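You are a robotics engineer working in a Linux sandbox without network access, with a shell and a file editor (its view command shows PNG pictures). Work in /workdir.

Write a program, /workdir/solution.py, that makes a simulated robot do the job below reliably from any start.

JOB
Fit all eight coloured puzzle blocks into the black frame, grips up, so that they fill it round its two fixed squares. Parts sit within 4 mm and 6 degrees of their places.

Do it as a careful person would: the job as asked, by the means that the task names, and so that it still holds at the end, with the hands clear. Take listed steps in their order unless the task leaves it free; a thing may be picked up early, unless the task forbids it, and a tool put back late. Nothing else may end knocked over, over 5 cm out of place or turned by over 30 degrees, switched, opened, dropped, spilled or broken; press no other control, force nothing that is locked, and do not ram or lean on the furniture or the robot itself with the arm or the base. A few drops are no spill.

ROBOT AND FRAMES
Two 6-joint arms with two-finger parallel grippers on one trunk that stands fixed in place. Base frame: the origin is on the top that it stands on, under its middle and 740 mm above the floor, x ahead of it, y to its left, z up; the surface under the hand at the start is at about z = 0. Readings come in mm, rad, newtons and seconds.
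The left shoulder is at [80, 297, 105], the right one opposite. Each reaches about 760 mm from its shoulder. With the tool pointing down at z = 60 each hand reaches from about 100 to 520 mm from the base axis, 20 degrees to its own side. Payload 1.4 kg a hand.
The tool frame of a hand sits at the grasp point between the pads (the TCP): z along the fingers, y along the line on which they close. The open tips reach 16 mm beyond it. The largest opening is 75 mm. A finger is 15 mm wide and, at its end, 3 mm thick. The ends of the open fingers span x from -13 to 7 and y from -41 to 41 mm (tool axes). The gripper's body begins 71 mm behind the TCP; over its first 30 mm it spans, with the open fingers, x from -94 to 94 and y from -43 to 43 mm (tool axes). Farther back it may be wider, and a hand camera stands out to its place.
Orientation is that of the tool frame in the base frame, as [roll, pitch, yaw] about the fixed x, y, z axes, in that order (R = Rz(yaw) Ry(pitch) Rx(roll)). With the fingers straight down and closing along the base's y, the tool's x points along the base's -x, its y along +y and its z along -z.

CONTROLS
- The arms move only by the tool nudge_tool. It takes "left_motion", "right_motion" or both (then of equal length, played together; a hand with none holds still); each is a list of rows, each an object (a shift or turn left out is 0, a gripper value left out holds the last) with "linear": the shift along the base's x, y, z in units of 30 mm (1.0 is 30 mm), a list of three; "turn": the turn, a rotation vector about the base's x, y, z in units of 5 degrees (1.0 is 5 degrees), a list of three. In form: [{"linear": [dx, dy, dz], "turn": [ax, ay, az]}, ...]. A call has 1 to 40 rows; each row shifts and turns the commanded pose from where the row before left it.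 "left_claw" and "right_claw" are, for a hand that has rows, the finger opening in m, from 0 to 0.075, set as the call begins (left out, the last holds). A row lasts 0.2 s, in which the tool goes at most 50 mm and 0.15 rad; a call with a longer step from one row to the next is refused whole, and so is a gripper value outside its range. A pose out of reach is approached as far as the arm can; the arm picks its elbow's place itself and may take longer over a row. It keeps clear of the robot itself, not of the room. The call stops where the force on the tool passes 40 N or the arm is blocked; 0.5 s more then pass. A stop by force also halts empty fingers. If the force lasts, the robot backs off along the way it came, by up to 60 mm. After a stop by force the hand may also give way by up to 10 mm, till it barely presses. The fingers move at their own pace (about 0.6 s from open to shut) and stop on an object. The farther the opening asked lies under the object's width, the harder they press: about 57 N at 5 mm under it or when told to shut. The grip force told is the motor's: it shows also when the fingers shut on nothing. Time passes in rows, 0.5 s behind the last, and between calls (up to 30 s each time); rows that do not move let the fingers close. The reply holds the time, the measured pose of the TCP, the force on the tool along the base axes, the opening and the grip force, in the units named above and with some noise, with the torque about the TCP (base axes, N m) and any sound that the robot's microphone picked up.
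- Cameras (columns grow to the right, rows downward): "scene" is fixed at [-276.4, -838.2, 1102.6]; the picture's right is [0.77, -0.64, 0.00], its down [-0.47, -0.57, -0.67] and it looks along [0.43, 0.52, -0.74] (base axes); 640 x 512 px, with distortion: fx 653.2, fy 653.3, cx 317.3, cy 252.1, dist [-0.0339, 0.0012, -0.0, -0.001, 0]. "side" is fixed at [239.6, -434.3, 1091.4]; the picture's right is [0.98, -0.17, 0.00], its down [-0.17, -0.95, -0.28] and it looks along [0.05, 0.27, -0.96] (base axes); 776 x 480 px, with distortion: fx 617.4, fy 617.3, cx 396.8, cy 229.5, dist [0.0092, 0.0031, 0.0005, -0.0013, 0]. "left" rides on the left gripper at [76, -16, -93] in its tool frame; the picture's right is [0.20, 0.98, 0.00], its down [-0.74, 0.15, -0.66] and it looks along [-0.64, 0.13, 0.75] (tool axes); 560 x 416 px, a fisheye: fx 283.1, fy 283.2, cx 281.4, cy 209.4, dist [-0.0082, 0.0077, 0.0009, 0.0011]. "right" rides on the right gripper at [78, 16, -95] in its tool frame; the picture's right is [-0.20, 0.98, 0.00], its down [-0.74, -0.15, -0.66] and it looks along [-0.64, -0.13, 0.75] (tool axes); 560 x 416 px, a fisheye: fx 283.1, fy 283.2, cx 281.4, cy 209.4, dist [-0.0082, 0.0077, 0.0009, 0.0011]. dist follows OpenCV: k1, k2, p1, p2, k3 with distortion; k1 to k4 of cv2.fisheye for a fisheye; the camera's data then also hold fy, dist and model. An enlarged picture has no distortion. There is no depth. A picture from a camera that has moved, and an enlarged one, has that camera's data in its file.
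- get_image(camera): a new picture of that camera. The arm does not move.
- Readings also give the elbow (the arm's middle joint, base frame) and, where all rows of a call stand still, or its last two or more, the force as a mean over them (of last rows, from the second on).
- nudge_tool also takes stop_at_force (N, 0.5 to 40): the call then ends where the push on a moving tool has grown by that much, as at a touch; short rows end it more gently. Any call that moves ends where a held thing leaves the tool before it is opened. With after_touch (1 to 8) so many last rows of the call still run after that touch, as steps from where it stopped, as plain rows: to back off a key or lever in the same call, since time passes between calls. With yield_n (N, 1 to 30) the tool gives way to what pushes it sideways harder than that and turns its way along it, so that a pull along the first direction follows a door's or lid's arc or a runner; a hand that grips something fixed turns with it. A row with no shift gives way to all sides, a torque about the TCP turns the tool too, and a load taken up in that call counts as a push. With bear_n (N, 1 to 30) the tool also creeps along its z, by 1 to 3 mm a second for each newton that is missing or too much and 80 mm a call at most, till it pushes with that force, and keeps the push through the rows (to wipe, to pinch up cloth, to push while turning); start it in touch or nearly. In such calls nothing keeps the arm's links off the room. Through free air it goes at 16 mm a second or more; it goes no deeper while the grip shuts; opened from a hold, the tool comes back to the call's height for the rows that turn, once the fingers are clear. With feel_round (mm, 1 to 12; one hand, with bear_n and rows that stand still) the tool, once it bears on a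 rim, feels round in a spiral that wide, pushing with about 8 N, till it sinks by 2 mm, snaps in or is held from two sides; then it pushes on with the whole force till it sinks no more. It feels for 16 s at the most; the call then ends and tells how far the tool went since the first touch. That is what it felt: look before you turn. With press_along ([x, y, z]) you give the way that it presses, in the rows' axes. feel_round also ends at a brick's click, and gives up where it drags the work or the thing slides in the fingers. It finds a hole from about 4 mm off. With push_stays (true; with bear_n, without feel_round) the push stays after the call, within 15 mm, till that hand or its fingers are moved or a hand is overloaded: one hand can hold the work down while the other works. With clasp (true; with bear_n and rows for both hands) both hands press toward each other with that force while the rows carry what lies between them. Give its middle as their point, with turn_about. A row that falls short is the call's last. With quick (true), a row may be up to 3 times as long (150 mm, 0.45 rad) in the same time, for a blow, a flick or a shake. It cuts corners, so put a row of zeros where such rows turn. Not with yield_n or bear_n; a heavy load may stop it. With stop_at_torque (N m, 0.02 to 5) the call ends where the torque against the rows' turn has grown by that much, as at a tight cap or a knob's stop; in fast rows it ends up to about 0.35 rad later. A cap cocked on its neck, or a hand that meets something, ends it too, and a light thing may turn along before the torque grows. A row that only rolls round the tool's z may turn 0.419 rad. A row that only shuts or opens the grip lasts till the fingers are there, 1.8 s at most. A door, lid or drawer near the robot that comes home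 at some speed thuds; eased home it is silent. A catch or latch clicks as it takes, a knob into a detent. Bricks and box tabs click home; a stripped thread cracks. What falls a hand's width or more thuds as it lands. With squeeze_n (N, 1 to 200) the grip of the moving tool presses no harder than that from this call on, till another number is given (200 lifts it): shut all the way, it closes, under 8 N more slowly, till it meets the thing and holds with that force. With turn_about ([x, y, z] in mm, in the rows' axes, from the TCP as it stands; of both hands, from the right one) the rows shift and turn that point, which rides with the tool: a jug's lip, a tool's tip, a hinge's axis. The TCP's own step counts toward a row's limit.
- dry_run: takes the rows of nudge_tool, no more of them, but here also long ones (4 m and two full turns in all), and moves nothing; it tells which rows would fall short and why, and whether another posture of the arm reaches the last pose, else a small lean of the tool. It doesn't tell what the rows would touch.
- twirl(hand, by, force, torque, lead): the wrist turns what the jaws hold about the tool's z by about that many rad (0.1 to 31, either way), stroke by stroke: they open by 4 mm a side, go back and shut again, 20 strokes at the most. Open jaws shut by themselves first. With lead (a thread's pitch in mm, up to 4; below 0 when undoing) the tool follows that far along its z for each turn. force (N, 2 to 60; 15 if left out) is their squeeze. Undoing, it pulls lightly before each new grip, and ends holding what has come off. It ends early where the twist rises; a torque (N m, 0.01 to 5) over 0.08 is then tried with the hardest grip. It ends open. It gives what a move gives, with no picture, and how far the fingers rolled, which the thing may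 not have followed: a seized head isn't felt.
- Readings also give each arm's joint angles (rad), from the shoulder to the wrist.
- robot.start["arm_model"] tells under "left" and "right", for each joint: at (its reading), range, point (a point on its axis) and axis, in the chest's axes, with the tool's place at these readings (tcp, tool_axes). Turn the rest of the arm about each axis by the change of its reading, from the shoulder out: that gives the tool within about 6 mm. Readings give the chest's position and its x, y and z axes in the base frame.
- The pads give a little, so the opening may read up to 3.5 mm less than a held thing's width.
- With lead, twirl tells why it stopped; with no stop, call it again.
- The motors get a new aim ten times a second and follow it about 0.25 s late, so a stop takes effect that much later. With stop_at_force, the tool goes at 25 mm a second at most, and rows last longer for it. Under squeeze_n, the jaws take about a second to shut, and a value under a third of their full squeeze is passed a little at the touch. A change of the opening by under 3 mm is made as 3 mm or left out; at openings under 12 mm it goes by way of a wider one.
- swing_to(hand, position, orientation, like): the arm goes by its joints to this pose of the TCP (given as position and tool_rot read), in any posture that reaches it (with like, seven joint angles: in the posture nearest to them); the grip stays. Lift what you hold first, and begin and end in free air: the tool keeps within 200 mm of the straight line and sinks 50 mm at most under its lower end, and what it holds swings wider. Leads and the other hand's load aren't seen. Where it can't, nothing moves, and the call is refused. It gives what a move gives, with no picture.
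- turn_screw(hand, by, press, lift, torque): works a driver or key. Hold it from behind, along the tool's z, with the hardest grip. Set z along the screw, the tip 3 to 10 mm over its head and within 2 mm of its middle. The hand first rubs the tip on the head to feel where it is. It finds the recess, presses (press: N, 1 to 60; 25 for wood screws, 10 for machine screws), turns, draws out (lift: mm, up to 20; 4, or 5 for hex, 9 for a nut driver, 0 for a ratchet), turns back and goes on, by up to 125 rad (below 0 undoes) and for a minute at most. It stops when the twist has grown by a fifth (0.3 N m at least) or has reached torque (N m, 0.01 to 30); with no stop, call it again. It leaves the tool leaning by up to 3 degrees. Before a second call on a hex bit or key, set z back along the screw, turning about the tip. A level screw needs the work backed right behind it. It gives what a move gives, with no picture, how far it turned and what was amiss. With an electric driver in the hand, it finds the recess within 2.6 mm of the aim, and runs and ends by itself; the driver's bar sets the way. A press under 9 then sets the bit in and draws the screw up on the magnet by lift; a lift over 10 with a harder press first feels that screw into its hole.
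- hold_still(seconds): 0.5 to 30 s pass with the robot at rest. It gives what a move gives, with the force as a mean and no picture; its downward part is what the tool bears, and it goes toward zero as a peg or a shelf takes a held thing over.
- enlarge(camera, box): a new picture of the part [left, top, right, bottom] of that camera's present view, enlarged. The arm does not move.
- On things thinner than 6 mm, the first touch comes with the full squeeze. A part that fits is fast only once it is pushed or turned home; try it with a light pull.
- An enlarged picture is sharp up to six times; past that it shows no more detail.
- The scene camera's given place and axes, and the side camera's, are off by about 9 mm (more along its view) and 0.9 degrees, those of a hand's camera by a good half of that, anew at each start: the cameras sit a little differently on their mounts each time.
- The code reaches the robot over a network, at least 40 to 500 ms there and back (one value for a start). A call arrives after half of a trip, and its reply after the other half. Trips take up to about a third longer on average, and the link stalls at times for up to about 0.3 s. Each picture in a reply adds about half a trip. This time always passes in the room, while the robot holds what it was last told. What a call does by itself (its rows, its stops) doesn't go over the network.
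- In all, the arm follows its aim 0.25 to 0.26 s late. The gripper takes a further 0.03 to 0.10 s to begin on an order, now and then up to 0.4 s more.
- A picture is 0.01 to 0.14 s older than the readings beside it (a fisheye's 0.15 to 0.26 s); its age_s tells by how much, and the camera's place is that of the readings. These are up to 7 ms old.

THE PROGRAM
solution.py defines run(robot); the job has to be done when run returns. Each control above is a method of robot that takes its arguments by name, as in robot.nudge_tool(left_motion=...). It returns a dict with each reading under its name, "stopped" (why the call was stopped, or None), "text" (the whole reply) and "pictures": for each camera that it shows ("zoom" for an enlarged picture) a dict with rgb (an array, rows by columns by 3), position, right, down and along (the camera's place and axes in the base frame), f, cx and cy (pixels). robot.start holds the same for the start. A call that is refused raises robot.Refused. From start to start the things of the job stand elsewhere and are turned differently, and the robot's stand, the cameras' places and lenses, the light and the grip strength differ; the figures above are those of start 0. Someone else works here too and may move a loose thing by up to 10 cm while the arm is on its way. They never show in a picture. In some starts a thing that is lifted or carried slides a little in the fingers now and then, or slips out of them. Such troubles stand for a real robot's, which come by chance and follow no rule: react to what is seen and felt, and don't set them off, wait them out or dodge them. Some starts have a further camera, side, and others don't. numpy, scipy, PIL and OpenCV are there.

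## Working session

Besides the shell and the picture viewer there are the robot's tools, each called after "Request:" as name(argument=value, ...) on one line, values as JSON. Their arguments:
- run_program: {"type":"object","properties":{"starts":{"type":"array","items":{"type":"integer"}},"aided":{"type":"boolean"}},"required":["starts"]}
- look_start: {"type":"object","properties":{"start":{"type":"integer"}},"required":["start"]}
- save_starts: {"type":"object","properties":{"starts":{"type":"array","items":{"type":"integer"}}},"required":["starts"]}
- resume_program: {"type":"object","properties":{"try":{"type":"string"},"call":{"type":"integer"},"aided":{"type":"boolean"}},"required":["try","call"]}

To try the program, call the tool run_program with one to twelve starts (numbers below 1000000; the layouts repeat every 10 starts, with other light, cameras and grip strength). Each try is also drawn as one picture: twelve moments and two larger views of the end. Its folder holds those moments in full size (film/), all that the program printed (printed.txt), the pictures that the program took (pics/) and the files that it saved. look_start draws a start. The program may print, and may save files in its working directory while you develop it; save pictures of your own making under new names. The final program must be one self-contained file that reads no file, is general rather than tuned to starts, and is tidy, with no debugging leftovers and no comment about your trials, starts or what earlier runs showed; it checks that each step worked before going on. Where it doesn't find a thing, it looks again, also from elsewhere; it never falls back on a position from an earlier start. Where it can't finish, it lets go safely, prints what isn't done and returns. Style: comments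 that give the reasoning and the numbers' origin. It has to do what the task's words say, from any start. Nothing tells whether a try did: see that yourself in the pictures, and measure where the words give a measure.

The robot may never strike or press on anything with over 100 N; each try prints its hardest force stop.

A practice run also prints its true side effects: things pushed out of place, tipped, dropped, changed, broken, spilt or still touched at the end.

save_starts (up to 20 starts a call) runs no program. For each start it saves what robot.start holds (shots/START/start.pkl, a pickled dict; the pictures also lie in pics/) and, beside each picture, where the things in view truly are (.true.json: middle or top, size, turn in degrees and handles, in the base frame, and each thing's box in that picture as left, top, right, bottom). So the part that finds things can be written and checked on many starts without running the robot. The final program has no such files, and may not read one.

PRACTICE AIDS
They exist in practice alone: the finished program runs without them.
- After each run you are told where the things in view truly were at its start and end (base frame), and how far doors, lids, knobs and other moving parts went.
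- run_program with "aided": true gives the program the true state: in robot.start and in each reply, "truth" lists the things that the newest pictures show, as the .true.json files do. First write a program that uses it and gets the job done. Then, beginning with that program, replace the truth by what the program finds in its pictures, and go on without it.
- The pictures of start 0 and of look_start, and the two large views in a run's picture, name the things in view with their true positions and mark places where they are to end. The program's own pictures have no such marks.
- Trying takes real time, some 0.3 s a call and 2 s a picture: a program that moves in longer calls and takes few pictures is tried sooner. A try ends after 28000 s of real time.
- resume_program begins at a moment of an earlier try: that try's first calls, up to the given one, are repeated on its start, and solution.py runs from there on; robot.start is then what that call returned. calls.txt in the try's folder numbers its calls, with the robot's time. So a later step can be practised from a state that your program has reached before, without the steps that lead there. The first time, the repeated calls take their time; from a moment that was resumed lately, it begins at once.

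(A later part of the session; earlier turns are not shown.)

```bash
cd /workdir && cat src/a_geom.py src/b_view.py
```

```text
"""Fits the eight puzzle blocks into the black frame, with the right arm.

The blocks have under a millimetre of play, while the arm's readings are off by several millimetres and degrees.
So nothing is placed by readings alone. Solid models of the parts are fitted to the edges in the hand camera's
pictures; that tells how a block stands to the fingers and to the frame, and the readings only carry it over
short moves.

1. Find where the hand's camera sits, by the fingertips.
2. Find the frame and its two fixed squares, and solve the puzzle for them.
3. For each block: find it and take it by its grip. Where no hold reaches both the block and its place, set it
   down nearer and take it anew. Line it up over its hole, sink it, let go, and look whether it is seated.
4. With the hand clear, look over all eight.

A step that fails its check raises Setback: the hand backs off, and frame and block are looked for afresh.
Lengths are in mm and angles in rad.
"""
import contextlib
import copy
import itertools

import cv2
import numpy as np
from scipy.optimize import least_squares
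from scipy.spatial import cKDTree
from scipy.spatial.transform import Rotation

# ---------------------------------------------------------------- the parts
# Their shapes, sizes and colours were measured in the cameras' pictures.
CELL, COLUMNS, ROWS = 20.0, 7, 6  # the frame's grid: eight blocks of five cells and two fixed squares make 42
GAP = 0.41  # each part stays this far inside its cells, so neighbours have twice as much play
# Heights over a block's underside: of its sides' lower and upper edge, its top, and its grip's top.
FOOT, THICK, TOP, TALL = 1.3, 10.6, 11.25, 27.45
CHAMFER, GRIP = 0.45, 6.3  # the width of the chamfer round its top, and half that of its square grip
WALL, RIM, BEVEL = 9.95, 11.05, 1.35  # the frame's wall: thickness, height, and the lead-in along its inner edge
BOARD = np.array([335.0, 140.0])  # half the length and width of the board; the frame is held in its middle
BOARD_Z, FLOOR_Z = 8.0, 13.0  # the heights of the board and of the frame's floor over the table
# Each block's cells as seen from above, with its grip on (0, 0).
SHAPES = {
    "red": [(0, 0), (-1, 0), (1, 0), (2, 0), (0, 1)],
    "orange": [(0, 0), (-1, 0), (1, 0), (-1, 1), (1, 1)],
    "yellow": [(0, 0), (0, 1), (-1, -1), (0, -1), (1, -1)],
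    "green": [(0, 0), (-1, 0), (1, 0), (1, 1), (-1, -1)],
    "teal": [(0, 0), (1, 0), (2, 0), (0, -1), (-1, -1)],
    "blue": [(0, 0), (-1, 0), (1, 0), (0, -1), (1, -1)],
    "purple": [(0, 0), (0, 1), (0, -1), (-1, -1), (-2, -1)],
    "white": [(0, 0), (1, 0), (-1, 0), (-2, 0), (1, -1)],
}
HUES = {"red": 2, "orange": 23, "yellow": 48, "green": 108, "teal": 175, "blue": 212, "purple": 268}  # degrees
UP = np.array([0.0, 0.0, 1.0])


# ---------------------------------------------------------------- rigid poses (4 x 4)
def pose(shift=(0, 0, 0), turn=(0, 0, 0)):
    """A pose from a shift and a rotation vector."""
    T = np.eye(4)
    T[:3, :3] = cv2.Rodrigues(np.array(turn, float))[0]
    T[:3, 3] = shift
    return T


def inverse(T):
    out = np.eye(4)
    out[:3, :3] = T[:3, :3].T
    out[:3, 3] = -T[:3, :3].T @ T[:3, 3]
    return out


def moved(T, points):
    return np.asarray(points) @ T[:3, :3].T + T[:3, 3]


def turn_of(T):
    return Rotation.from_matrix(T[:3, :3]).as_rotvec()


def six(T):
    """A pose's shift and rotation vector."""
    return np.r_[T[:3, 3], turn_of(T)]


def yaw_of(T):
    return np.arctan2(T[1, 0] - T[0, 1], T[0, 0] + T[1, 1])


def tilt_of(T):
    return np.arccos(np.clip(T[2, 2], -1, 1))


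def unit(v):
    return v / (np.linalg.norm(v, axis=-1, keepdims=True) + 1e-12)


# ---------------------------------------------------------------- solid models
def rectangle(x, y, half_x, half_y):
    return np.array([[x - half_x, y - half_y], [x + half_x, y - half_y],
                     [x + half_x, y + half_y], [x - half_x, y + half_y]])


def outline(cells, inset):
    """The corners of a block's outline, anticlockwise, so far inside its cells."""
    after = {}  # for each corner on the outline the next one, in half cells
    for x, y in cells:
        for dx, dy in ((0, -1), (1, 0), (0, 1), (-1, 0)):
            if (x + dx, y + dy) not in cells:
                after[2 * x + dx + dy, 2 * y + dy - dx] = (2 * x + dx - dy, 2 * y + dy + dx)
    ring = [min(after)]
    while after[ring[-1]] != ring[0]:
        ring.append(after[ring[-1]])
    ring = np.array(ring, float)
    way = np.sign(np.roll(ring, -1, 0) - ring)
    inward = np.c_[-way[:, 1], way[:, 0]]
    corners = ring * CELL / 2 + inset * (inward + np.roll(inward, 1, 0))
    return corners[(way != np.roll(way, 1, 0)).any(1)]


def ring_edges(corners, z, face=1, spare=1.5):
    """Samples round a level ring: point, direction and the normals of the two faces that meet there.

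    face is -1 for a ring under its side; spare is left free at each corner."""
    out = []
    for corner, side in zip(corners, np.roll(corners, -1, 0) - corners):
        length, way = np.linalg.norm(side), np.r_[unit(side), 0]
        out += [(np.r_[corner, z] + s * way, way, face * UP, np.cross(way, UP))
                for s in np.linspace(spare, length - spare, 7 * round(length / CELL))]
    return out


def post_edges(corners, low, high):
    """The same for the upright edges at a ring's corners."""
    normals = np.cross(np.c_[unit(np.roll(corners, -1, 0) - corners), np.zeros(len(corners))], UP)
    return [((*corner, z), UP, normals[i], normals[i - 1])
            for i, corner in enumerate(corners) for z in np.linspace(low, high, 6)[1:-1]]


class Solid:
    """Edge samples to fit a part by, boxes that tell what it hides, and points inside it that show its colour."""

    def __init__(self, name, edges, boxes, core=()):
        self.name, self.core = name, np.reshape(core, (-1, 3))
        self.points, self.ways, self.first, self.second = np.array(edges, float).transpose(1, 0, 2)
        self.boxes = np.array(boxes, float)
        self.corners = np.array([list(itertools.product(*box.T)) for box in self.boxes])

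    def crossed(self, points, eye):
        """Whether each line of sight meets the solid before its point, and whether behind it."""
        step = eye - points
        step = 1 / np.where(np.abs(step) < 1e-9, 1e-9, step)
        enter, leave = -np.inf, np.inf
        for k in range(3):
            a, b = ((self.boxes[:, side, k, None] - points[:, k]) * step[:, k] for side in (0, 1))
            enter, leave = np.maximum(enter, np.minimum(a, b)), np.minimum(leave, np.maximum(a, b))
        met = leave > enter
        return (met & (leave > 0) & (enter < 1)).any(0), (met & (leave <= 0)).any(0)


def cell_points(name):
    """The middles of a block's cells, on its underside."""
    return np.array([(CELL * x, CELL * y, 0) for x, y in SHAPES[name]])


def block_solid(name):
    """A block; its origin is under the middle of its grip."""
    cells = SHAPES[name]
    # Its boxes are the largest rectangles of cells. They overlap, so no line of sight slips through between two.
    spans = [(a, b) for a in cells for b in cells if a != b and a[0] <= b[0] and a[1] <= b[1]
             and all((x, y) in cells for x in range(a[0], b[0] + 1) for y in range(a[1], b[1] + 1))]
    spans = [(a, b) for a, b in spans
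             if not any((c, d) != (a, b) and min(*np.subtract(a, c), *np.subtract(d, b)) >= 0 for c, d in spans)]
    body, grip = outline(cells, GAP), rectangle(0, 0, GRIP, GRIP)
    edges = ring_edges(body, FOOT, -1) + post_edges(body, FOOT, THICK)
    edges += ring_edges(grip, TOP) + ring_edges(grip, TALL) + post_edges(grip, TOP, TALL)
    boxes = [[(-GRIP, -GRIP, TOP), (GRIP, GRIP, TALL)]]
    for inset, top in ((GAP, THICK), (GAP + CHAMFER, TOP)):
        half = CELL / 2 - inset
        edges += ring_edges(outline(cells, inset), top)
        boxes += [[(*(CELL * np.array(a) - half), FOOT), (*(CELL * np.array(b) + half), top)] for a, b in spans]
    core = [(CELL * x + dx, CELL * y + dy, THICK - 2) for x, y in cells for dx in (-4, 4) for dy in (-4, 4)]
    return Solid(name, edges, boxes, core)


def cell_centre(cell):
    return CELL * (np.array(cell, float) - [(COLUMNS - 1) / 2, (ROWS - 1) / 2])


def frame_solid(fixed):
    """The frame with the given fixed squares; its origin is in the middle of its floor."""
    x, y = COLUMNS * CELL / 2 + GAP, ROWS * CELL / 2 + GAP
    X, Y, half = x + WALL, y + WALL, CELL / 2 - GAP
    inner, outer, side = rectangle(0, 0, x, y)[::-1], rectangle(0, 0, X, Y), RIM - BEVEL
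    edges = ring_edges(inner, 0, -1) + ring_edges(inner, side)
    edges += ring_edges(rectangle(0, 0, x + BEVEL, y + BEVEL)[::-1], RIM)
    # The outer edges are left out near the corners, where the board's black stops touch them.
    edges += ring_edges(outer, 0, -1, spare=22) + ring_edges(outer, RIM, spare=22)
    boxes = []
    for inset, top in ((0, side), (BEVEL, RIM)):
        boxes += [[(-X, -Y, 0), (-x - inset, Y, top)], [(x + inset, -Y, 0), (X, Y, top)],
                  [(-X, -Y, 0), (X, -y - inset, top)], [(-X, y + inset, 0), (X, Y, top)]]
        for centre in map(cell_centre, fixed):
            boxes.append([(*(centre - half + inset), 0), (*(centre + half - inset), top)])
            edges += ring_edges(rectangle(*centre, half - inset, half - inset), top)
    for centre in map(cell_centre, fixed):
        square = rectangle(*centre, half, half)
        edges += ring_edges(square, 0, -1) + post_edges(square, 0, side)
    return Solid("frame", edges, boxes)


BLOCKS = {name: block_solid(name) for name in SHAPES}


# ---------------------------------------------------------------- pictures
class View:
    """A picture with its lens model and the camera's pose as the robot gives it."""

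    def __init__(self, picture):
        self.rgb = picture["rgb"].astype(np.float32)
        self.size = np.array(self.rgb.shape[1::-1])
        self.focal = np.array([picture["f"], picture.get("fy", picture["f"])])
        self.centre = np.array([picture["cx"], picture["cy"]])
        self.fisheye = picture.get("model") == "fisheye"
        self.dist = np.array(picture.get("dist", np.zeros(4)))
        self.pose = pose(picture["position"])
        axes = np.array([picture["right"], picture["down"], picture["along"]]).T
        self.pose[:3, :3] = Rotation.from_matrix(axes).as_matrix()
        self.masked = np.zeros(self.rgb.shape[:2], np.uint8)  # pixels that show the hand or nothing
        self.maps = {}

    def bend(self, square):
        """OpenCV's radial distortion. The tangential terms stay under a pixel and are left out."""
        k = self.dist
        return 1 + square * (k[0] + square * (k[1] + self.fisheye * square * (k[2] + square * k[3])))

    def project(self, points):
        """Pixels of points given in the camera's frame."""
        if self.fisheye:
            radius = np.hypot(points[..., :1], points[..., 1:2]) + 1e-9
            flat = points[..., :2] * np.arctan2(radius, points[..., 2:]) / radius
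        else:
            flat = np.clip(points[..., :2] / np.maximum(points[..., 2:], 1e-3), -3, 3)
        return flat * self.bend((flat ** 2).sum(-1, keepdims=True)) * self.focal + self.centre

    def shows(self, pixels, margin=0):
        inside = ((pixels >= margin) & (pixels <= self.size - 1 - margin)).all(-1)
        x, y = np.moveaxis(np.clip(pixels, 0, self.size - 1).round().astype(int), -1, 0)
        return inside & (self.masked[y, x] == 0)

    def likeness(self, name):
        """For each pixel, from about 0 to 1, how much it looks like the named part."""
        if not self.maps:
            smooth = cv2.GaussianBlur(self.rgb, (0, 0), 0.7)
            hue, saturation, value = cv2.split(cv2.cvtColor(smooth / 255, cv2.COLOR_RGB2HSV))
            # Brightness is taken against that of the grey table and board, so the exposure does not matter.
            plain = (saturation < 0.35) & (value > 0.22) & (self.masked == 0)
            level = np.median(value[plain]) if plain.any() else 0.5
            self.maps = {"hue": hue, "value": value / level, "saturation": saturation,
                         "vivid": ramp(saturation, 0.3, 0.55) * ramp(saturation * value / level, 0.08, 0.2)}
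        if name not in self.maps:
            value, vivid = self.maps["value"], self.maps["vivid"]
            if name == "frame":
                found = ramp(value, 0.7, 0.45) * (1 - vivid)  # colourless, and about half as light or less
            elif name == "white":
                found = np.log(value * (1 - self.maps["saturation"]) + 0.2)  # only its steps count, in any light
            else:
                def away(hue):
                    return np.abs((self.maps["hue"] - hue + 180) % 360 - 180)
                # A colour cast shifts the hues, so a pixel goes to the nearest one, up to 30 degrees away.
                rival = np.min([away(hue) for other, hue in HUES.items() if other != name], 0)
                found = vivid * ramp(rival - away(HUES[name]), -4, 4) * ramp(away(HUES[name]), 35, 25)
            self.maps[name] = found.astype(np.float32)
        return self.maps[name]


def ramp(x, zero, one):
    return np.clip((x - zero) / (one - zero), 0, 1)


def sample(image, pixels):
    return cv2.remap(image, np.float32(pixels), None, cv2.INTER_LINEAR, borderMode=cv2.BORDER_REPLICATE)


# ---------------------------------------------------------------- fitting solids to edges
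# The least and the most by which a pose is taken to be off once its outline fits, along and about its axes.
SCATTER = [0.7, 0.7, 0.4, 0.004, 0.004, 0.01], [2, 2, 2, 0.025, 0.025, 0.025]


class Body:
    """A solid at a pose, with the spread (shift and turn along its own axes) that the pose may be off."""

    def __init__(self, solid, at, spread=None, held=False):
        self.solid, self.at, self.expected, self.spread = solid, at.copy(), at.copy(), spread
        self.held = held  # a held body moves with the camera
        self.seen = self.support = self.score = 0  # its edge samples in view, and two measures of fit from 0 to 1


def visible_edges(view, camera, body, bodies, margin):
    """A body's edge samples that the picture shows: indices, pixels, outward normals, and which are outline."""
    solid, T = body.solid, inverse(camera) @ body.at
    lifted = solid.points + 0.03 * (solid.first + solid.second)  # just clear of the solid's own boxes
    hidden, backed = solid.crossed(lifted, inverse(T)[:3, 3])
    index = np.flatnonzero(~hidden & view.shows(view.project(moved(T, solid.points)), margin))
    for other in bodies:
        if other is not body and len(index):
            back = inverse(other.at)
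            index = index[~other.solid.crossed(moved(back @ body.at, lifted[index]), moved(back, camera[:3, 3]))[0]]
    points = solid.points[index]
    pixels = view.project(moved(T, points))
    along = unit(view.project(moved(T, points + 0.1 * solid.ways[index])) - pixels)
    normals = along[:, ::-1] * [1, -1]
    away = solid.second[index] + np.where(backed[index, None], -1, 1) * solid.first[index]
    normals *= np.sign(((view.project(moved(T, points + 0.1 * away)) - pixels) * normals).sum(1, keepdims=True))
    return index, pixels, normals, ~backed[index]


def colour_share(view, camera, body, bodies):
    """How much of a block's inside has its colour, as far as the picture shows it."""
    points = moved(body.at, body.solid.core)
    pixels = view.project(moved(inverse(camera), points))
    shown = view.shows(pixels)
    for other in bodies:
        if other is not body and shown.any():
            back = inverse(other.at)
            shown &= ~other.solid.crossed(moved(back, points), moved(back, camera[:3, 3]))[0]
    if shown.sum() < 3:
        return 1.0
    colour = view.likeness(body.solid.name)
    if body.solid.name == "white":
        colour = (1 - view.maps["vivid"]) * (1 - view.likeness("frame"))
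    return sample(colour, pixels[None, shown]).mean()


def steps_across(image, pixels, normals, reach):
    """How much the image falls outward across each edge sample, at offsets half a pixel apart."""
    offsets = np.arange(-reach - 1.25, reach + 1.3, 0.5)
    line = pixels[:, None] + normals[:, None] * offsets[:, None]
    beside = (normals[:, ::-1] * [1.2, -1.2])[:, None]
    profile = (sample(image, line - beside) + sample(image, line) + sample(image, line + beside)) / 3
    return offsets[:-3] + 0.75, profile[:, :-3] - profile[:, 3:]


def nearest_peaks(offsets, steps, expected, width):
    """The clearest step near each expected offset: where it is, and how strong."""
    peaks = steps[:, 1:-1] * ((steps[:, 1:-1] >= steps[:, 2:]) & (steps[:, 1:-1] > steps[:, :-2]))
    apart = np.abs(offsets[1:-1] - np.reshape(expected, (-1, 1))) / width
    peaks = peaks * (apart <= 1)
    best, rows = (peaks * np.exp(-apart ** 2)).argmax(1), np.arange(len(steps))
    before, top, after = (steps[rows, best + k] for k in range(3))
    shift = np.clip(0.25 * (before - after) / np.minimum(before - 2 * top + after, -1e-9), -0.5, 0.5)
    return offsets[best + 1] + shift, peaks[rows, best]


def pixel_slopes(view, T, points, normals):
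    """How far edge samples move across themselves in the picture, with their body's pose and with the camera's."""
    seen = moved(T, points)
    slope = np.array([((view.project(seen + 0.01 * axis) - view.project(seen)) * normals).sum(1)
                      for axis in np.eye(3)]).T * 100
    own = slope @ T[:3, :3]
    return np.c_[own, np.cross(points, own), -slope, -np.cross(seen, slope)]


def consensus(offsets, steps, slopes):
    """The offsets at which one change of pose puts most edge samples on a step.

    Left to itself, a fit settles on whichever of several parallel edges lies nearest, so many fits
    are run side by side from scattered poses. The slopes are scaled to the pose's spread."""
    table = np.array([nearest_peaks(offsets, steps, offset, 8) for offset in offsets[::2]])
    changes = np.random.default_rng(0).normal(size=(150, 6)) * np.linspace(0, 1.5, 150)[:, None]
    for scale in (5, 3, 2, 1.4, 1, 1):  # pixels: how far off a step may lie and still count
        expected = changes @ slopes.T
        rows = np.clip(np.rint(expected - offsets[0]), 0, len(table) - 1).astype(int)
        found, strength = np.moveaxis(table[rows, :, np.arange(len(slopes))], -1, 0)
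        weight = np.sqrt(ramp(strength, 4, 60)) / (1 + ((found - expected) / scale) ** 2)
        normal = (slopes.T * weight[:, None]) @ slopes + np.eye(6) * scale ** 2
        changes = np.linalg.solve(normal, ((weight * found) @ slopes)[..., None])[..., 0]
    return expected[np.argmax(weight.sum(1) - 0.5 * (changes ** 2).sum(1))]


def match_edges(view, camera, bodies, reach, coarse):
    """Pairs each body's visible edge samples with places in the picture, up to `reach` pixels off.

    Coarse matching follows only the outline in the part's own colour, which nothing else is mistaken
    for. Fine matching takes every edge, save those that have another too close beside them."""
    edges = [visible_edges(view, camera, body, bodies, 3) for body in bodies]
    all_pixels, all_normals = (np.concatenate([e[k] for e in edges]) for k in (1, 2))
    # The upper edge of a block's chamfer is faint: it gives way to the lower one where they merge.
    faint = [body.solid.points[edge[0], 2] == TOP for body, edge in zip(bodies, edges)]
    tree, all_faint = cKDTree(all_pixels), np.concatenate(faint)
    matches = []
    for body, (index, pixels, normals, rim), own_faint in zip(bodies, edges, faint):
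        # The white block's outline is lost against the board; the edge of its top stands out from its sides.
        keep = body.solid.points[index, 2] == THICK if body.solid.name == "white" else rim
        if len(index) and not coarse:
            near = np.minimum(tree.query(pixels, 8, distance_upper_bound=8)[1], len(all_pixels) - 1)
            apart = all_pixels[near] - pixels[:, None]
            across = np.abs((apart * normals[:, None]).sum(2))
            parallel = np.abs((all_normals[near] * normals[:, None]).sum(2)) > 0.9
            rival = parallel & (all_faint[near] <= own_faint[:, None])
            # Steps are taken over a pixel and a half, so edges under three pixels apart blur into one.
            keep = ~(rival & (across > 0.3) & (across < 3) & (np.linalg.norm(apart, axis=2) < 8)).any(1)
        index, pixels, normals = index[keep], pixels[keep], normals[keep]
        offset = weight = np.zeros(0)
        if len(index) and coarse:
            offsets, steps = steps_across(view.likeness(body.solid.name), pixels, normals, reach)
            offset, strength = nearest_peaks(offsets, np.maximum(steps, 0), 0, reach)
            weight = ramp(strength, 0.08, 0.3)
        elif len(index):
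            offsets, steps = steps_across(view.rgb, pixels, normals, reach)
            steps, expected = np.linalg.norm(steps, axis=2), 0
            if reach > 3:
                spread = np.clip(0 if body.spread is None else body.spread, *SCATTER)
                slopes = pixel_slopes(view, inverse(camera) @ body.at, body.solid.points[index], normals)
                expected = consensus(offsets, steps, slopes[:, :6] * spread)
            offset, strength = nearest_peaks(offsets, steps, expected, min(reach, 3))
            weight = ramp(strength, 4, 25)  # levels of 255; the grain alone makes steps of about 4
        matches.append((index, pixels + normals * offset[:, None], normals, weight))
    return matches


def support(ways, met):
    """The share of edge samples that met an edge.

    A part that is off along its length still meets most, but none across, so each direction needs its share."""
    along = np.abs(ways[:, :2])
    return min(met.sum() / max(len(met), 1), 1.6 * ((met @ along + 4) / (along.sum(0) + 4)).min())


def refine(view, bodies, reaches, camera=None, camera_spread=None, coarse=False):
    """Moves the bodies that have a spread, and the camera if it has one, till the edges fit. Returns the camera.

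    For each search length in pixels, the edges are matched anew and followed by three robust Gauss-Newton steps."""
    camera = expected = view.pose if camera is None else camera
    size = 6 * len(bodies) + 6
    for reach in reaches:
        matches = match_edges(view, camera, bodies, reach, coarse)
        for round_ in range(3):
            scale = 0.3 * reach / (1 + round_ * (0.5 if coarse else 0.2 * reach))
            normal, pull = np.zeros((size, size)), np.zeros(size)
            for k, (body, (index, found, normals, weight)) in enumerate(zip(bodies, matches)):
                T, points = inverse(camera) @ body.at, body.solid.points[index]
                miss = ((found - view.project(moved(T, points))) * normals).sum(1)
                J = pixel_slopes(view, T, points, normals)
                J[:, 6:] *= not body.held
                # Neighbouring samples err alike, so each counts as if it were a pixel or more off.
                w = weight / (1 + (miss / scale) ** 2) / max(1, scale) ** 2
                rows = np.r_[6 * k:6 * k + 6, size - 6:size]
                normal[np.ix_(rows, rows)] += J.T @ (J * w[:, None])
                pull[rows] += J.T @ (w * miss)
                body.seen = len(index)
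                body.support = support(body.solid.ways[index], (np.abs(miss) < 1) & (weight > 0.1))
            priors = [(body.spread, inverse(body.expected) @ body.at) for body in bodies]
            for k, (spread, off) in enumerate([*priors, (camera_spread, inverse(expected) @ camera)]):
                rows = np.arange(6 * k, 6 * k + 6)
                stiffness = 1e12 if spread is None else 1 / np.square(spread)
                normal[rows, rows] += stiffness
                pull[rows] -= stiffness * six(off)
            steps = np.linalg.solve(normal, pull).reshape(-1, 6)
            ride = camera @ pose(steps[-1, :3], steps[-1, 3:]) @ inverse(camera)
            camera = camera @ pose(steps[-1, :3], steps[-1, 3:])
            for body, step in zip(bodies, steps):
                body.at = body.at @ pose(step[:3], step[3:])
                if body.held:
                    body.at, body.expected = ride @ body.at, ride @ body.expected
    for body in bodies:
        # The blocks' edges are much alike, and an empty hole has some of them, too.
        if not coarse and colour_share(view, camera, body, bodies) < 0.45:
            body.support = 0
    return camera
```

```bash
cd /workdir && cat src/c_find.py src/d_arm.py src/e_eye.py
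```

```text
# ---------------------------------------------------------------- finding a part anywhere in a picture
PIXEL = 2.0  # the grain of the view from above: about that of the scene camera on the table
TILE = 200  # it is searched in tiles, within each of which the parts are seen from much the same side


def from_above(view, name, centre, half, z):
    """The likeness map as seen from above on the height z, and where the picture covers it."""
    steps = np.arange(-half, half + 1) * PIXEL
    x, y = np.meshgrid(centre[0] + steps, centre[1] + steps)
    pixels = view.project(moved(inverse(view.pose), np.dstack([x, y, np.full_like(x, z)])))
    seen, likeness = view.shows(pixels), sample(view.likeness(name), pixels)
    if name == "white":
        # White is as light as the table: what marks it is a light strip narrower than 30 mm.
        disc = cv2.getStructuringElement(cv2.MORPH_ELLIPSE, (15, 15))
        likeness = ramp(cv2.morphologyEx(likeness, cv2.MORPH_TOPHAT, disc), 0.03, 0.25)
    return likeness, seen


def stencil(solid, yaw, slant, half, level):
    """Weights that give 1 for the solid's silhouette on a clear ground and 0 for any even ground."""
    corners = moved(pose(turn=yaw * UP), solid.corners)
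    if solid.name == "white":
        corners = corners[:, 1::2]  # only its top faces are light
    flat = (corners[..., :2] + (corners[..., 2:] - level) * slant) / PIXEL + half
    inside = np.zeros((2 * half + 1,) * 2, np.uint8)
    for box in flat:
        cv2.fillConvexPoly(inside, cv2.convexHull(np.int32(box * 16)), 1, shift=4)
    ring = cv2.dilate(inside, np.ones((7, 7), np.uint8)) - inside
    return np.float32(inside / inside.sum() - ring / ring.sum())


def guesses(view, solid, centre, radius, z):
    """Flat poses on the height z that the picture suggests for a solid, the best first."""
    reach = round((np.abs(solid.boxes).max() * 1.42 + 20) / PIXEL)
    half, eye, found = round(TILE / 2 / PIXEL), view.pose[:3, 3], []
    count = int(np.ceil(2 * radius / TILE))
    for tile in itertools.product((np.arange(count) - (count - 1) / 2) * TILE, repeat=2):
        middle = centre[:2] + np.array(tile)
        likeness, seen = from_above(view, solid.name, middle, half + reach, z + THICK)
        slant = (middle - eye[:2]) / (eye[2] - z)
        if (likeness * seen).sum() * PIXEL ** 2 < CELL ** 2:
            continue  # not even one cell of that colour
        likeness[~seen] = 0.25  # what is hidden speaks neither for nor against
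        slant /= max(1, np.linalg.norm(slant) / 2)
        # From one turn to the next, the solid's far ends move by half a cell.
        for yaw in np.radians(np.arange(0, 180, 6) if solid.name == "frame" else np.arange(0, 360, 12)):
            scores = cv2.matchTemplate(likeness, stencil(solid, yaw, slant, reach, THICK), cv2.TM_CCORR)
            _, score, _, spot = cv2.minMaxLoc(scores)
            found.append((score, yaw, middle + (np.array(spot) - half) * PIXEL))
    kept = []
    for score, yaw, place in sorted(found, key=lambda guess: -guess[0]):
        if score > 0.3 and all(np.linalg.norm(place - p) > 15 or np.cos(yaw - a) < 0.9 for _, a, p in kept):
            kept.append((score, yaw, place))
    return [(score, pose([*place, z], yaw * UP)) for score, yaw, place in kept]


def reaches_for(view, point, distance):
    """For something up to a distance off at a point: the search lengths in pixels, coarse and fine."""
    per_mm = view.focal[0] / np.linalg.norm(point - view.pose[:3, 3])
    coarse = [round(distance * per_mm * 0.7 ** k) + 2 for k in range(9) if distance * 0.7 ** k > 1.8]
    return coarse, [round(4 * per_mm) + 1, 3, 2, 2]


def fit(view, solid, at, spread=(20, 20, 6, 0.15, 0.15, 0.3), distance=10):
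    """Fits one solid. Left out, the spread is that of a flat guess, which may turn out to lie tilted."""
    body = Body(solid, at, spread)
    coarse, fine = reaches_for(view, at[:3, 3], distance)
    refine(view, [body], coarse, coarse=True)
    rivals = [body]
    if solid.name == "white":
        # Its sides are light as well, so the edge at their foot may have been taken for the top's.
        rivals.append(copy.copy(body))
        rivals[1].at = body.at @ pose((THICK - FOOT) * UP)
    for rival in rivals:
        refine(view, [rival], fine)
    body = max(rivals, key=lambda rival: rival.support)
    # Folds and shadows offer edges anywhere, so the outline has to be of the right colour as well. The white block
    # on the light table has hardly any outline; it passes where nine in ten of many edge samples fit.
    coloured = match_edges(view, view.pose, [body], fine[0] // 3 + 1, coarse=True)[0][3]
    sure = ramp(body.support, 0.8, 0.95) * (body.seen > 60)
    body.score = min(body.support, max(coloured.sum() / max(len(coloured), 20), sure))
    return body


def search(view, solid, centre, radius):
    """The best fit of a solid within a radius of a place, or None. A true one scores over 0.5, a plain one 0.8."""
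    best = None
    for _, at in guesses(view, solid, centre, radius, FLOOR_Z if solid.name == "frame" else BOARD_Z)[:5]:
        body = fit(view, solid, at)
        if best is None or body.score > best.score:
            best = body
        if best.score > 0.8:
            break
    return best


# ---------------------------------------------------------------- the arm
# The joints, from 0 to 5: base, shoulder, elbow, and the wrist's pitch, yaw and roll.
ELBOW = 0.45  # the elbow is straight at 0.24, and near there the robot no longer follows the rows
# How far each joint trails its aim, measured by turning it slowly to and fro. At the tool that is up to 10 mm.
FRICTION = np.array([5.5, 24, 16, 15, 12, 14.5]) / 1000
LOOKOUT = 150  # the hand's height for looking round, with the fingertips well above what lies on the table
# The trunk stands 300 mm from the arm's base, at a bearing of 1.7. By the robot's dry runs, the hand at that height
# is clear of it up to the bearing BESIDE, and passes between base and trunk at the radius DRAWN_IN.
BESIDE, BEHIND, DRAWN_IN = 1.35, 1.65, 150


def pointing(place, heading, lean):
    """A tool pose with the fingers down, leaning toward the heading; the camera trails them."""
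    return pose(place, heading * UP) @ pose(turn=(0, np.pi - lean, 0))


def heading_of(tool):
    return yaw_of(tool @ pointing(0, 0, 0))


class Kinematics:
    """The six turning joints of one arm, from robot.start["arm_model"]."""

    def __init__(self, start, side):
        model, chest = start["arm_model"][side], np.array(start["chest position"])
        self.used = [i for i, (low, high) in enumerate(model["range"]) if high > low]
        self.zero = np.array(model["at"])[self.used]
        self.low, self.high = np.array(model["range"])[self.used].T
        self.low[2] = ELBOW
        self.points = np.array(model["point"])[self.used] + chest
        self.axes = unit(np.array(model["axis"])[self.used])
        self.tool = pose(np.array(model["tcp"]) + chest)
        self.tool[:3, :3] = Rotation.from_matrix(np.array(model["tool_axes"]).T).as_matrix()

    def chain(self, joints):
        """The tool's pose, and each joint's point and axis."""
        T, points, axes = np.eye(4), np.zeros((6, 3)), np.zeros((6, 3))
        for i, angle in enumerate(joints - self.zero):
            points[i], axes[i] = T[:3, :3] @ self.points[i] + T[:3, 3], T[:3, :3] @ self.axes[i]
            step = pose(turn=self.axes[i] * angle)
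            step[:3, 3] = self.points[i] - step[:3, :3] @ self.points[i]
            T = T @ step
        return T @ self.tool, points, axes

    def forward(self, joints):
        return self.chain(joints)[0]

    def solve(self, goal, joints, margin=0.0):
        """Joint angles for a pose, starting from the given ones, and the miss that is left.

        A damped Newton iteration, in which a turn counts as the shift it gives 200 mm away."""
        lever, last = np.array([1, 1, 1, 200, 200, 200]), np.inf
        low, high = self.low + margin, self.high - margin
        for _ in range(40):
            T, points, axes = self.chain(joints)
            miss = lever * np.r_[goal[:3, 3] - T[:3, 3], cv2.Rodrigues(goal[:3, :3] @ T[:3, :3].T)[0].ravel()]
            size = np.linalg.norm(miss)
            if size < 0.005 or abs(last - size) < 0.002 * size:
                break
            J = np.r_[np.cross(axes, T[:3, 3] - points).T, axes.T] * lever[:, None]
            for _ in range(2):
                step = np.linalg.solve(J.T @ J + 20 * np.eye(6), J.T @ miss)
                J[:, np.where(step < 0, joints <= low, joints >= high)] = 0  # do without a joint at its end
            joints = np.clip(joints + step / max(1, np.abs(step).max() / 0.5), low, high)
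            last = size
        return joints, size

    def posture(self, goal):
        """Joint angles for a pose with some travel to spare in every joint, or None."""
        seed = np.array([self.bearing(goal[:3, 3]), 0.5, 1.3, 1.3, np.pi / 2, 0.0])  # elbow up, fingers down
        tool, points, _ = self.chain(seed)
        links = np.linalg.norm(np.diff(points[[1, 2, 3, 5]], axis=0), axis=1)
        wrist = moved(goal @ inverse(tool), points[5])
        if np.linalg.norm(wrist - self.at(self.radius(points[1]), self.bearing(wrist), points[1, 2])) > links.sum():
            return None  # beyond the outstretched arm; that spares the search
        joints, miss = self.solve(goal, seed, margin=0.07)
        return joints if miss < 0.5 else None

    def fine_turns(self, goal, point, joints):
        """The turns of shoulder and wrist that give a point of the tool its place at a pose, and the tool its yaw."""
        turns, chosen = np.zeros(6), [1, 3, 4, 5]
        for _ in range(3):
            T, points, axes = self.chain(joints + turns)
            J = np.r_[np.cross(axes, moved(T, point) - points).T, axes.T[2:]]
            miss = np.r_[moved(goal, point) - moved(T, point), turn_of(goal @ inverse(T))[2]]
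            turns[chosen] += np.linalg.lstsq(J[:, chosen], miss, rcond=None)[0]
        return turns

    def bearing(self, point):
        """With the radius and the height, a point's place round the axis of the arm's base."""
        return np.arctan2(*(point - self.points[0])[1::-1])

    def radius(self, point):
        return np.hypot(*(point - self.points[0])[:2])

    def at(self, radius, bearing, z):
        return np.array([*(self.points[0, :2] + radius * np.array([np.cos(bearing), np.sin(bearing)])), z])

    def tipped(self, tool, height):
        """The pose to which the shoulder joint alone lifts the tool by about that height."""
        bearing = self.bearing(tool[:3, 3])
        pivot = self.at(self.radius(self.points[1]), bearing, self.points[1, 2])
        turn = np.array([np.sin(bearing), -np.cos(bearing), 0]) * height / np.hypot(*(tool[:3, 3] - pivot)[:2])
        return pose(pivot, turn) @ pose(-pivot) @ tool

    def raised(self, tool, height):
        """A pose that much higher: straight up near the base; far out the reach would not last for that."""
        return pose(height * UP) @ tool if self.radius(tool[:3, 3]) < 340 else self.tipped(tool, height)


def row(shift, turn):
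    """A row as the robot takes it, in units of 30 mm and 5 degrees."""
    return {"linear": (shift / 30).tolist(), "turn": (np.degrees(turn) / 5).tolist()}


class Setback(Exception):
    """A step did not work; the block has to be looked for afresh."""


class Bump(Setback):
    """The arm has met something."""


class Arm:
    """Moves one arm by its joints. Friction leaves each joint short of its aim, so the aims lead by as much."""

    def __init__(self, robot, side):
        self.robot, self.side = robot, side
        self.model = Kinematics(robot.start, side)
        self.read(robot.start)
        self.aim = self.joints  # the commanded posture, which no reading tells

    def read(self, reply):
        side = self.side
        self.tool = pose(reply[side + "_position"])
        self.tool[:3, :3] = Rotation.from_euler("xyz", reply[side + "_tool_rot"]).as_matrix()
        # The pose is told more finely than the joint angles are.
        self.angles = list(reply[side + "_joint angles"])
        self.joints = self.model.solve(self.tool, np.array(self.angles)[self.model.used])[0]
        self.opening = reply[side + "_grip_width"]

    def friction(self, joints):
        """How far the joints trail in a posture: more, the farther shoulder and wrist hold their weight out."""
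        tool = self.model.forward(joints)
        lever = self.model.radius(moved(tool, -70 * UP))
        return FRICTION * [1, 0.1 + lever / 465, 1, 1 + 0.6 * np.hypot(*tool[:2, 2]), 1, 1]

    def anchor(self):
        """Rows only shift the commanded pose; a swing to where the tool stands sets it outright."""
        aim = self.joints
        with contextlib.suppress(self.robot.Refused):
            self.read(self.robot.swing_to(hand=self.side, position=self.tool[:3, 3].tolist(), like=self.angles,
                                          orientation=Rotation.from_matrix(self.tool[:3, :3]).as_euler("xyz").tolist()))
            self.aim = aim

    def steps(self, aims):
        """The shifts and turns that take the commanded pose from one joint aim to the next."""
        poses = [self.model.forward(joints) for joints in (self.aim, *aims)]
        return [(b[:3, 3] - a[:3, 3], turn_of(b @ inverse(a))) for a, b in zip(poses, poses[1:])]

    def play(self, aims, opening=None):
        """Runs through joint aims, a row each, or several where one would be too long."""
        rows = []
        for shift, turn in self.steps(aims):
            # The robot takes 50 mm and 0.15 rad a row, and 40 rows a call.
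            count = int(max(np.linalg.norm(shift) / 45, np.linalg.norm(turn) / 0.14)) + 1
            rows += [row(shift / count, turn / count)] * count
        claw = {} if opening is None else {self.side + "_claw": opening / 1000}
        for first in range(0, len(rows), 40):
            reply = self.robot.nudge_tool(**{self.side + "_motion": rows[first:first + 40]}, **claw)
            self.read(reply)
            if reply["stopped"]:
                self.aim = self.joints
                raise (Setback if "left the tool" in reply["stopped"] else Bump)(reply["stopped"])
        self.aim = aims[-1]
        if "leant on" in reply["text"]:
            raise Bump("the arm has touched something")

    def leads(self, path, lead=None):
        """How far the aims have to run ahead of a path of postures."""
        way = np.sign(np.diff(path, axis=0, prepend=[self.joints])) * (np.abs(path - self.joints).max(0) > 0.001)
        return way * ([self.friction(joints) for joints in path] if lead is None else lead)

    def follow(self, path, opening=None, lead=None):
        """Takes the joints themselves along a path of postures and leaves them at rest."""
        leads = self.leads(path, lead)
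        aims = np.clip(path + leads, self.model.low, self.model.high)
        # The slack is taken up first, so that all joints set off together, and given back last, so that none creeps.
        self.play([self.joints + 0.7 * leads[0], *aims, aims[-1], aims[-1], path[-1]], opening)

    def line(self, first, goal, pace):
        """Postures from one to a pose, about `pace` mm apart; the tool swings round the base and eases in and out."""
        model = self.model
        last = model.posture(goal)
        last = model.solve(goal, first, margin=0.05)[0] if last is None else last
        places = [model.forward(joints)[:3, 3] for joints in (first, last)]
        ends = [(model.radius(place), model.bearing(place), place[2]) for place in places]
        length = max(np.linalg.norm(places[1] - places[0]), 250 * np.abs(last - first).max())
        path = []
        for share in (1 - np.cos(np.linspace(0, np.pi, int(1.2 * length / pace) + 4)[1:-1])) / 2:
            joints = first + share * (last - first)
            between = model.forward(joints)
            between[:3, 3] = model.at(*np.average(ends, 0, [1 - share, share]))
            fitted, miss = model.solve(between, joints, margin=0.03)
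            path.append(fitted if miss < 1 else joints)
        return path + [last]

    def way(self, goals, pace):
        """Postures through some poses. The hand draws in to pass the trunk or the other hand, and rolls elsewhere."""
        model, ends = self.model, (self.tool, goals[0])
        bearings = np.array([model.bearing(tool[:3, 3]) for tool in ends])
        leftmost, most = ends[bearings.argmax()], bearings.max()
        if most > BEHIND and bearings.min() < (BESIDE + BEHIND) / 2:
            roll = pose(turn=(most - heading_of(leftmost)) * UP)
            goals = [pointing(model.at(DRAWN_IN, bearing, LOOKOUT), bearing, 0.1) @ roll
                     for bearing in np.maximum(bearings, BESIDE)] + goals
        elif leftmost[1, 3] > 50 and np.ptp(bearings) > 0.3:
            # This point lies 150 mm short of the trunk, and 250 mm short of the other hand.
            bearing = min(most, 1.2)
            place = model.at(330, bearing, max(tool[2, 3] for tool in ends))
            goals = [pose(place, (bearing - most) * UP) @ pose(-leftmost[:3, 3]) @ leftmost] + goals
        path = [self.joints]
        for goal in goals:
            path += self.line(path[-1], goal, pace)
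        return np.array(path[1:])

    def is_clear(self, goals, opening=None):
        """Whether the way through some poses is clear of the robot itself. Near its parts, a dry run tells."""
        place = goals[-1][:3, 3]
        if self.model.radius(place) > 250 and self.model.bearing(place) < BESIDE - 0.25 and place[1] < 0:
            return True  # far from the arm's base, the trunk and the other hand
        if opening and abs(self.opening - opening) > 3:
            self.grip(opening)  # a dry run takes the fingers as they stand
        path = self.way(goals, pace=80)
        aims = path + self.leads(path)  # it is the aims that the robot keeps clear of itself
        rows = [row(*step) for step in self.steps(aims[::-(len(aims) // 40 + 1)][::-1])]
        text = self.robot.dry_run(**{self.side + "_motion": rows})["text"]
        note("      dry", self.model.radius(place), np.degrees(self.model.bearing(place)), path[-1], len(rows), text[:150])
        return "would meet" not in text

    def go(self, goal, opening=None, pace=25):
        """A move through free air. Where it falls short by more than friction explains, the aim is set anew."""
        self.follow(self.way([goal], pace), opening)
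        note("      go", (self.aim - self.joints) * 1000, six(inverse(goal) @ self.tool) * [1, 1, 1, 57, 57, 57])
        short = np.abs(self.aim - self.joints).max()
        if short > 0.025:
            self.anchor()
        if short > 0.3:
            raise Setback("the robot itself is in the arm's way")

    def inch(self, goal, point, lower=True):
        """Works a point of the tool to its place at a nearby pose, 4 mm at a time. Tells whether it got there.

        Base and elbow stick the worst, so they rest. The wrist sets place and yaw, and the shoulder the
        height; without `lower` the wrist only makes ready for that. A joint that falls short is led
        farther the next time, up to a push of about 5 N."""
        friction, lever = self.friction(self.joints), self.model.radius(self.tool[:3, 3])
        # A turn is not made that is worth under 1 mm in height, or 0.3 mm across.
        lead, least = 0.8 * friction, [1, 1.0 / lever if lower else 1, 1, 0.0015, 0.0018, 0.004]
        for _ in range(12):
            turns = self.model.fine_turns(goal, point, self.joints)
            turns *= np.abs(turns) > least
            note("      inch", turns * 1000, lead * 1000)
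            if not turns.any():
                return True
            turns /= max(1, abs(turns[1]) * lever / 4, np.abs(turns).max() / 0.03)
            target = self.joints + turns
            self.follow(np.linspace(self.joints, target, 3 + int(np.abs(turns).max() / 0.008))[1:], lead=lead)
            short = np.sign(turns) * (target - self.joints)
            blocked = (lead >= friction + 0.012) & (short > 0.7 * np.abs(turns))
            if blocked[1] or (blocked.any() and not turns[1]):
                break
            lead = np.clip(lead + 1.2 * short, 0.5 * friction, friction + 0.012)
        return False

    def grip(self, opening):
        """Moves the fingers while the joints rest, for a second: they take 0.6 s, and may begin 0.4 s late."""
        self.play([self.joints] * 5, opening)


# ---------------------------------------------------------------- the hand's camera
# The fingers in the tool's frame, as the hand's camera shows them; y counts from the pad outward.
TIP_X, TIP_Y, TIP_Z = 5.5, 1.5, 16.0  # the middle of a fingertip's edge toward the camera
# Cuts through a finger: z, x of its back, y of its inner and outer face.
FINGER = [(16, -5.5, 0, 2.8), (0, -20, 0, 5.3), (-13, -30, 0.7, 7.4), (-33, -45, 2, 15.8),
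          (-54, -60, 3.5, 24.5), (-66, -66, 4, 24.5)]
LENS_RIM = 0.97  # so far off its axis, the fisheye's picture turns black


class Eye:
    """The camera on a hand. Its pictures come placed by the arm's reading, with the hand masked out."""

    def __init__(self, robot, arm):
        self.robot, self.arm = robot, arm
        self.lens = View(robot.start["pictures"][arm.side])
        self.mount = inverse(arm.tool) @ self.lens.pose

    def look(self, points=None, margin=8):
        """The whole picture, or an enlarged one of the given points."""
        camera = self.arm.tool @ self.mount
        if points is None:
            view = View(self.robot.get_image(camera=self.arm.side)["pictures"][self.arm.side])
            pixels = np.moveaxis(np.indices(view.size), 0, -1).transpose(1, 0, 2)
            view.masked[np.linalg.norm((pixels - view.centre) / view.focal, axis=2) > LENS_RIM] = 1
        else:
            pixels = self.lens.project(moved(inverse(camera), np.reshape(points, (-1, 3))))
            low = np.clip(pixels.min(0) - margin, 0, self.lens.size - 60)
            high = np.clip(pixels.max(0) + margin, low + 60, self.lens.size)
            box = [int(x) for x in (*low, *high)]
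            view = View(self.robot.enlarge(camera=self.arm.side, box=box)["pictures"]["zoom"])
        view.pose = camera
        self.mask(view)
        return view

    def mask(self, view):
        """Blanks out the fingers and the gripper's body, whose edges would be taken for the parts'."""
        half, spare, pieces = self.arm.opening / 2, 0.9, []
        for side in (-1, 1):
            cuts = [[(x, side * (half + y), z + spare) for x in (back - spare, TIP_X + spare)
                     for y in (inner - spare, outer + spare)] for z, back, inner, outer in FINGER]
            pieces += [a + b for a, b in zip(cuts, cuts[1:])]
        pieces += [list(itertools.product((-60, 9), (y, y + 10), (-61, -110))) for y in range(-60, 60, 10)]
        for piece in pieces:
            points = moved(inverse(self.mount), piece)
            points[:, 2] = np.maximum(points[:, 2], 8)
            cv2.fillConvexPoly(view.masked, cv2.convexHull(np.int32(view.project(points) * 4)), 1, shift=2)

    def fingertips(self, view, top):
        """The pixels of slim dark tips, in a band of the fingers' front plane that ends at z = top."""
        grain, half = 0.1, self.arm.opening / 2 + 35
        y, z = np.meshgrid(np.arange(-half, half, grain), np.arange(top, top - 40, -grain))
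        pixels = view.project(moved(inverse(self.mount), np.dstack([np.full_like(y, TIP_X), y, z])))
        light = sample(cv2.GaussianBlur(view.rgb.max(2), (0, 0), 0.6), pixels)
        labels = cv2.connectedComponents(np.uint8(light < np.mean(np.percentile(light, [1, 60]))))[1]
        seen = []
        # A finger enters the band from the hand's side and touches none of its other borders.
        for label in set(labels[-1]) - {0, *labels[0], *labels[:, 0], *labels[:, -1]}:
            rows, columns = np.nonzero(labels == label)
            depth = (rows - rows.min()) * grain
            if depth.max() > 12 and np.ptp(columns[depth < 4]) * grain < 9:
                column = round(columns[depth < 1.5].mean())
                seen.append((column, pixels[rows.min(), column]))
        return np.array([pixel for _, pixel in sorted(seen, key=lambda tip: tip[0])])

    def calibrate(self):
        """Shifts the camera's mount till the fingertips are where it sees them. Needs a light ground.

        The mount is some 5 mm off along each axis; the slanted view doubles that along the fingers."""
        half = self.arm.opening / 2 + TIP_Y
        tips = np.array([[TIP_X, -half, TIP_Z], [TIP_X, half, TIP_Z]])
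        view = self.look(moved(self.arm.tool, list(itertools.product([TIP_X], (-half - 25, half + 25), (-25, 70)))))

        def misses(shift, seen):
            return (view.project(moved(inverse(self.mount), tips - shift)) - seen).ravel()
        for top in TIP_Z + 14 + np.array([0, 18, -18, 36, -36]):
            seen = self.fingertips(view, top)
            if len(seen) == 2:
                found = least_squares(misses, np.zeros(3), args=(seen,))
                if np.abs(found.fun).max() < 2.5 and np.linalg.norm(found.x) < 35:
                    self.mount = pose(found.x) @ self.mount
                    return True
        return False
```

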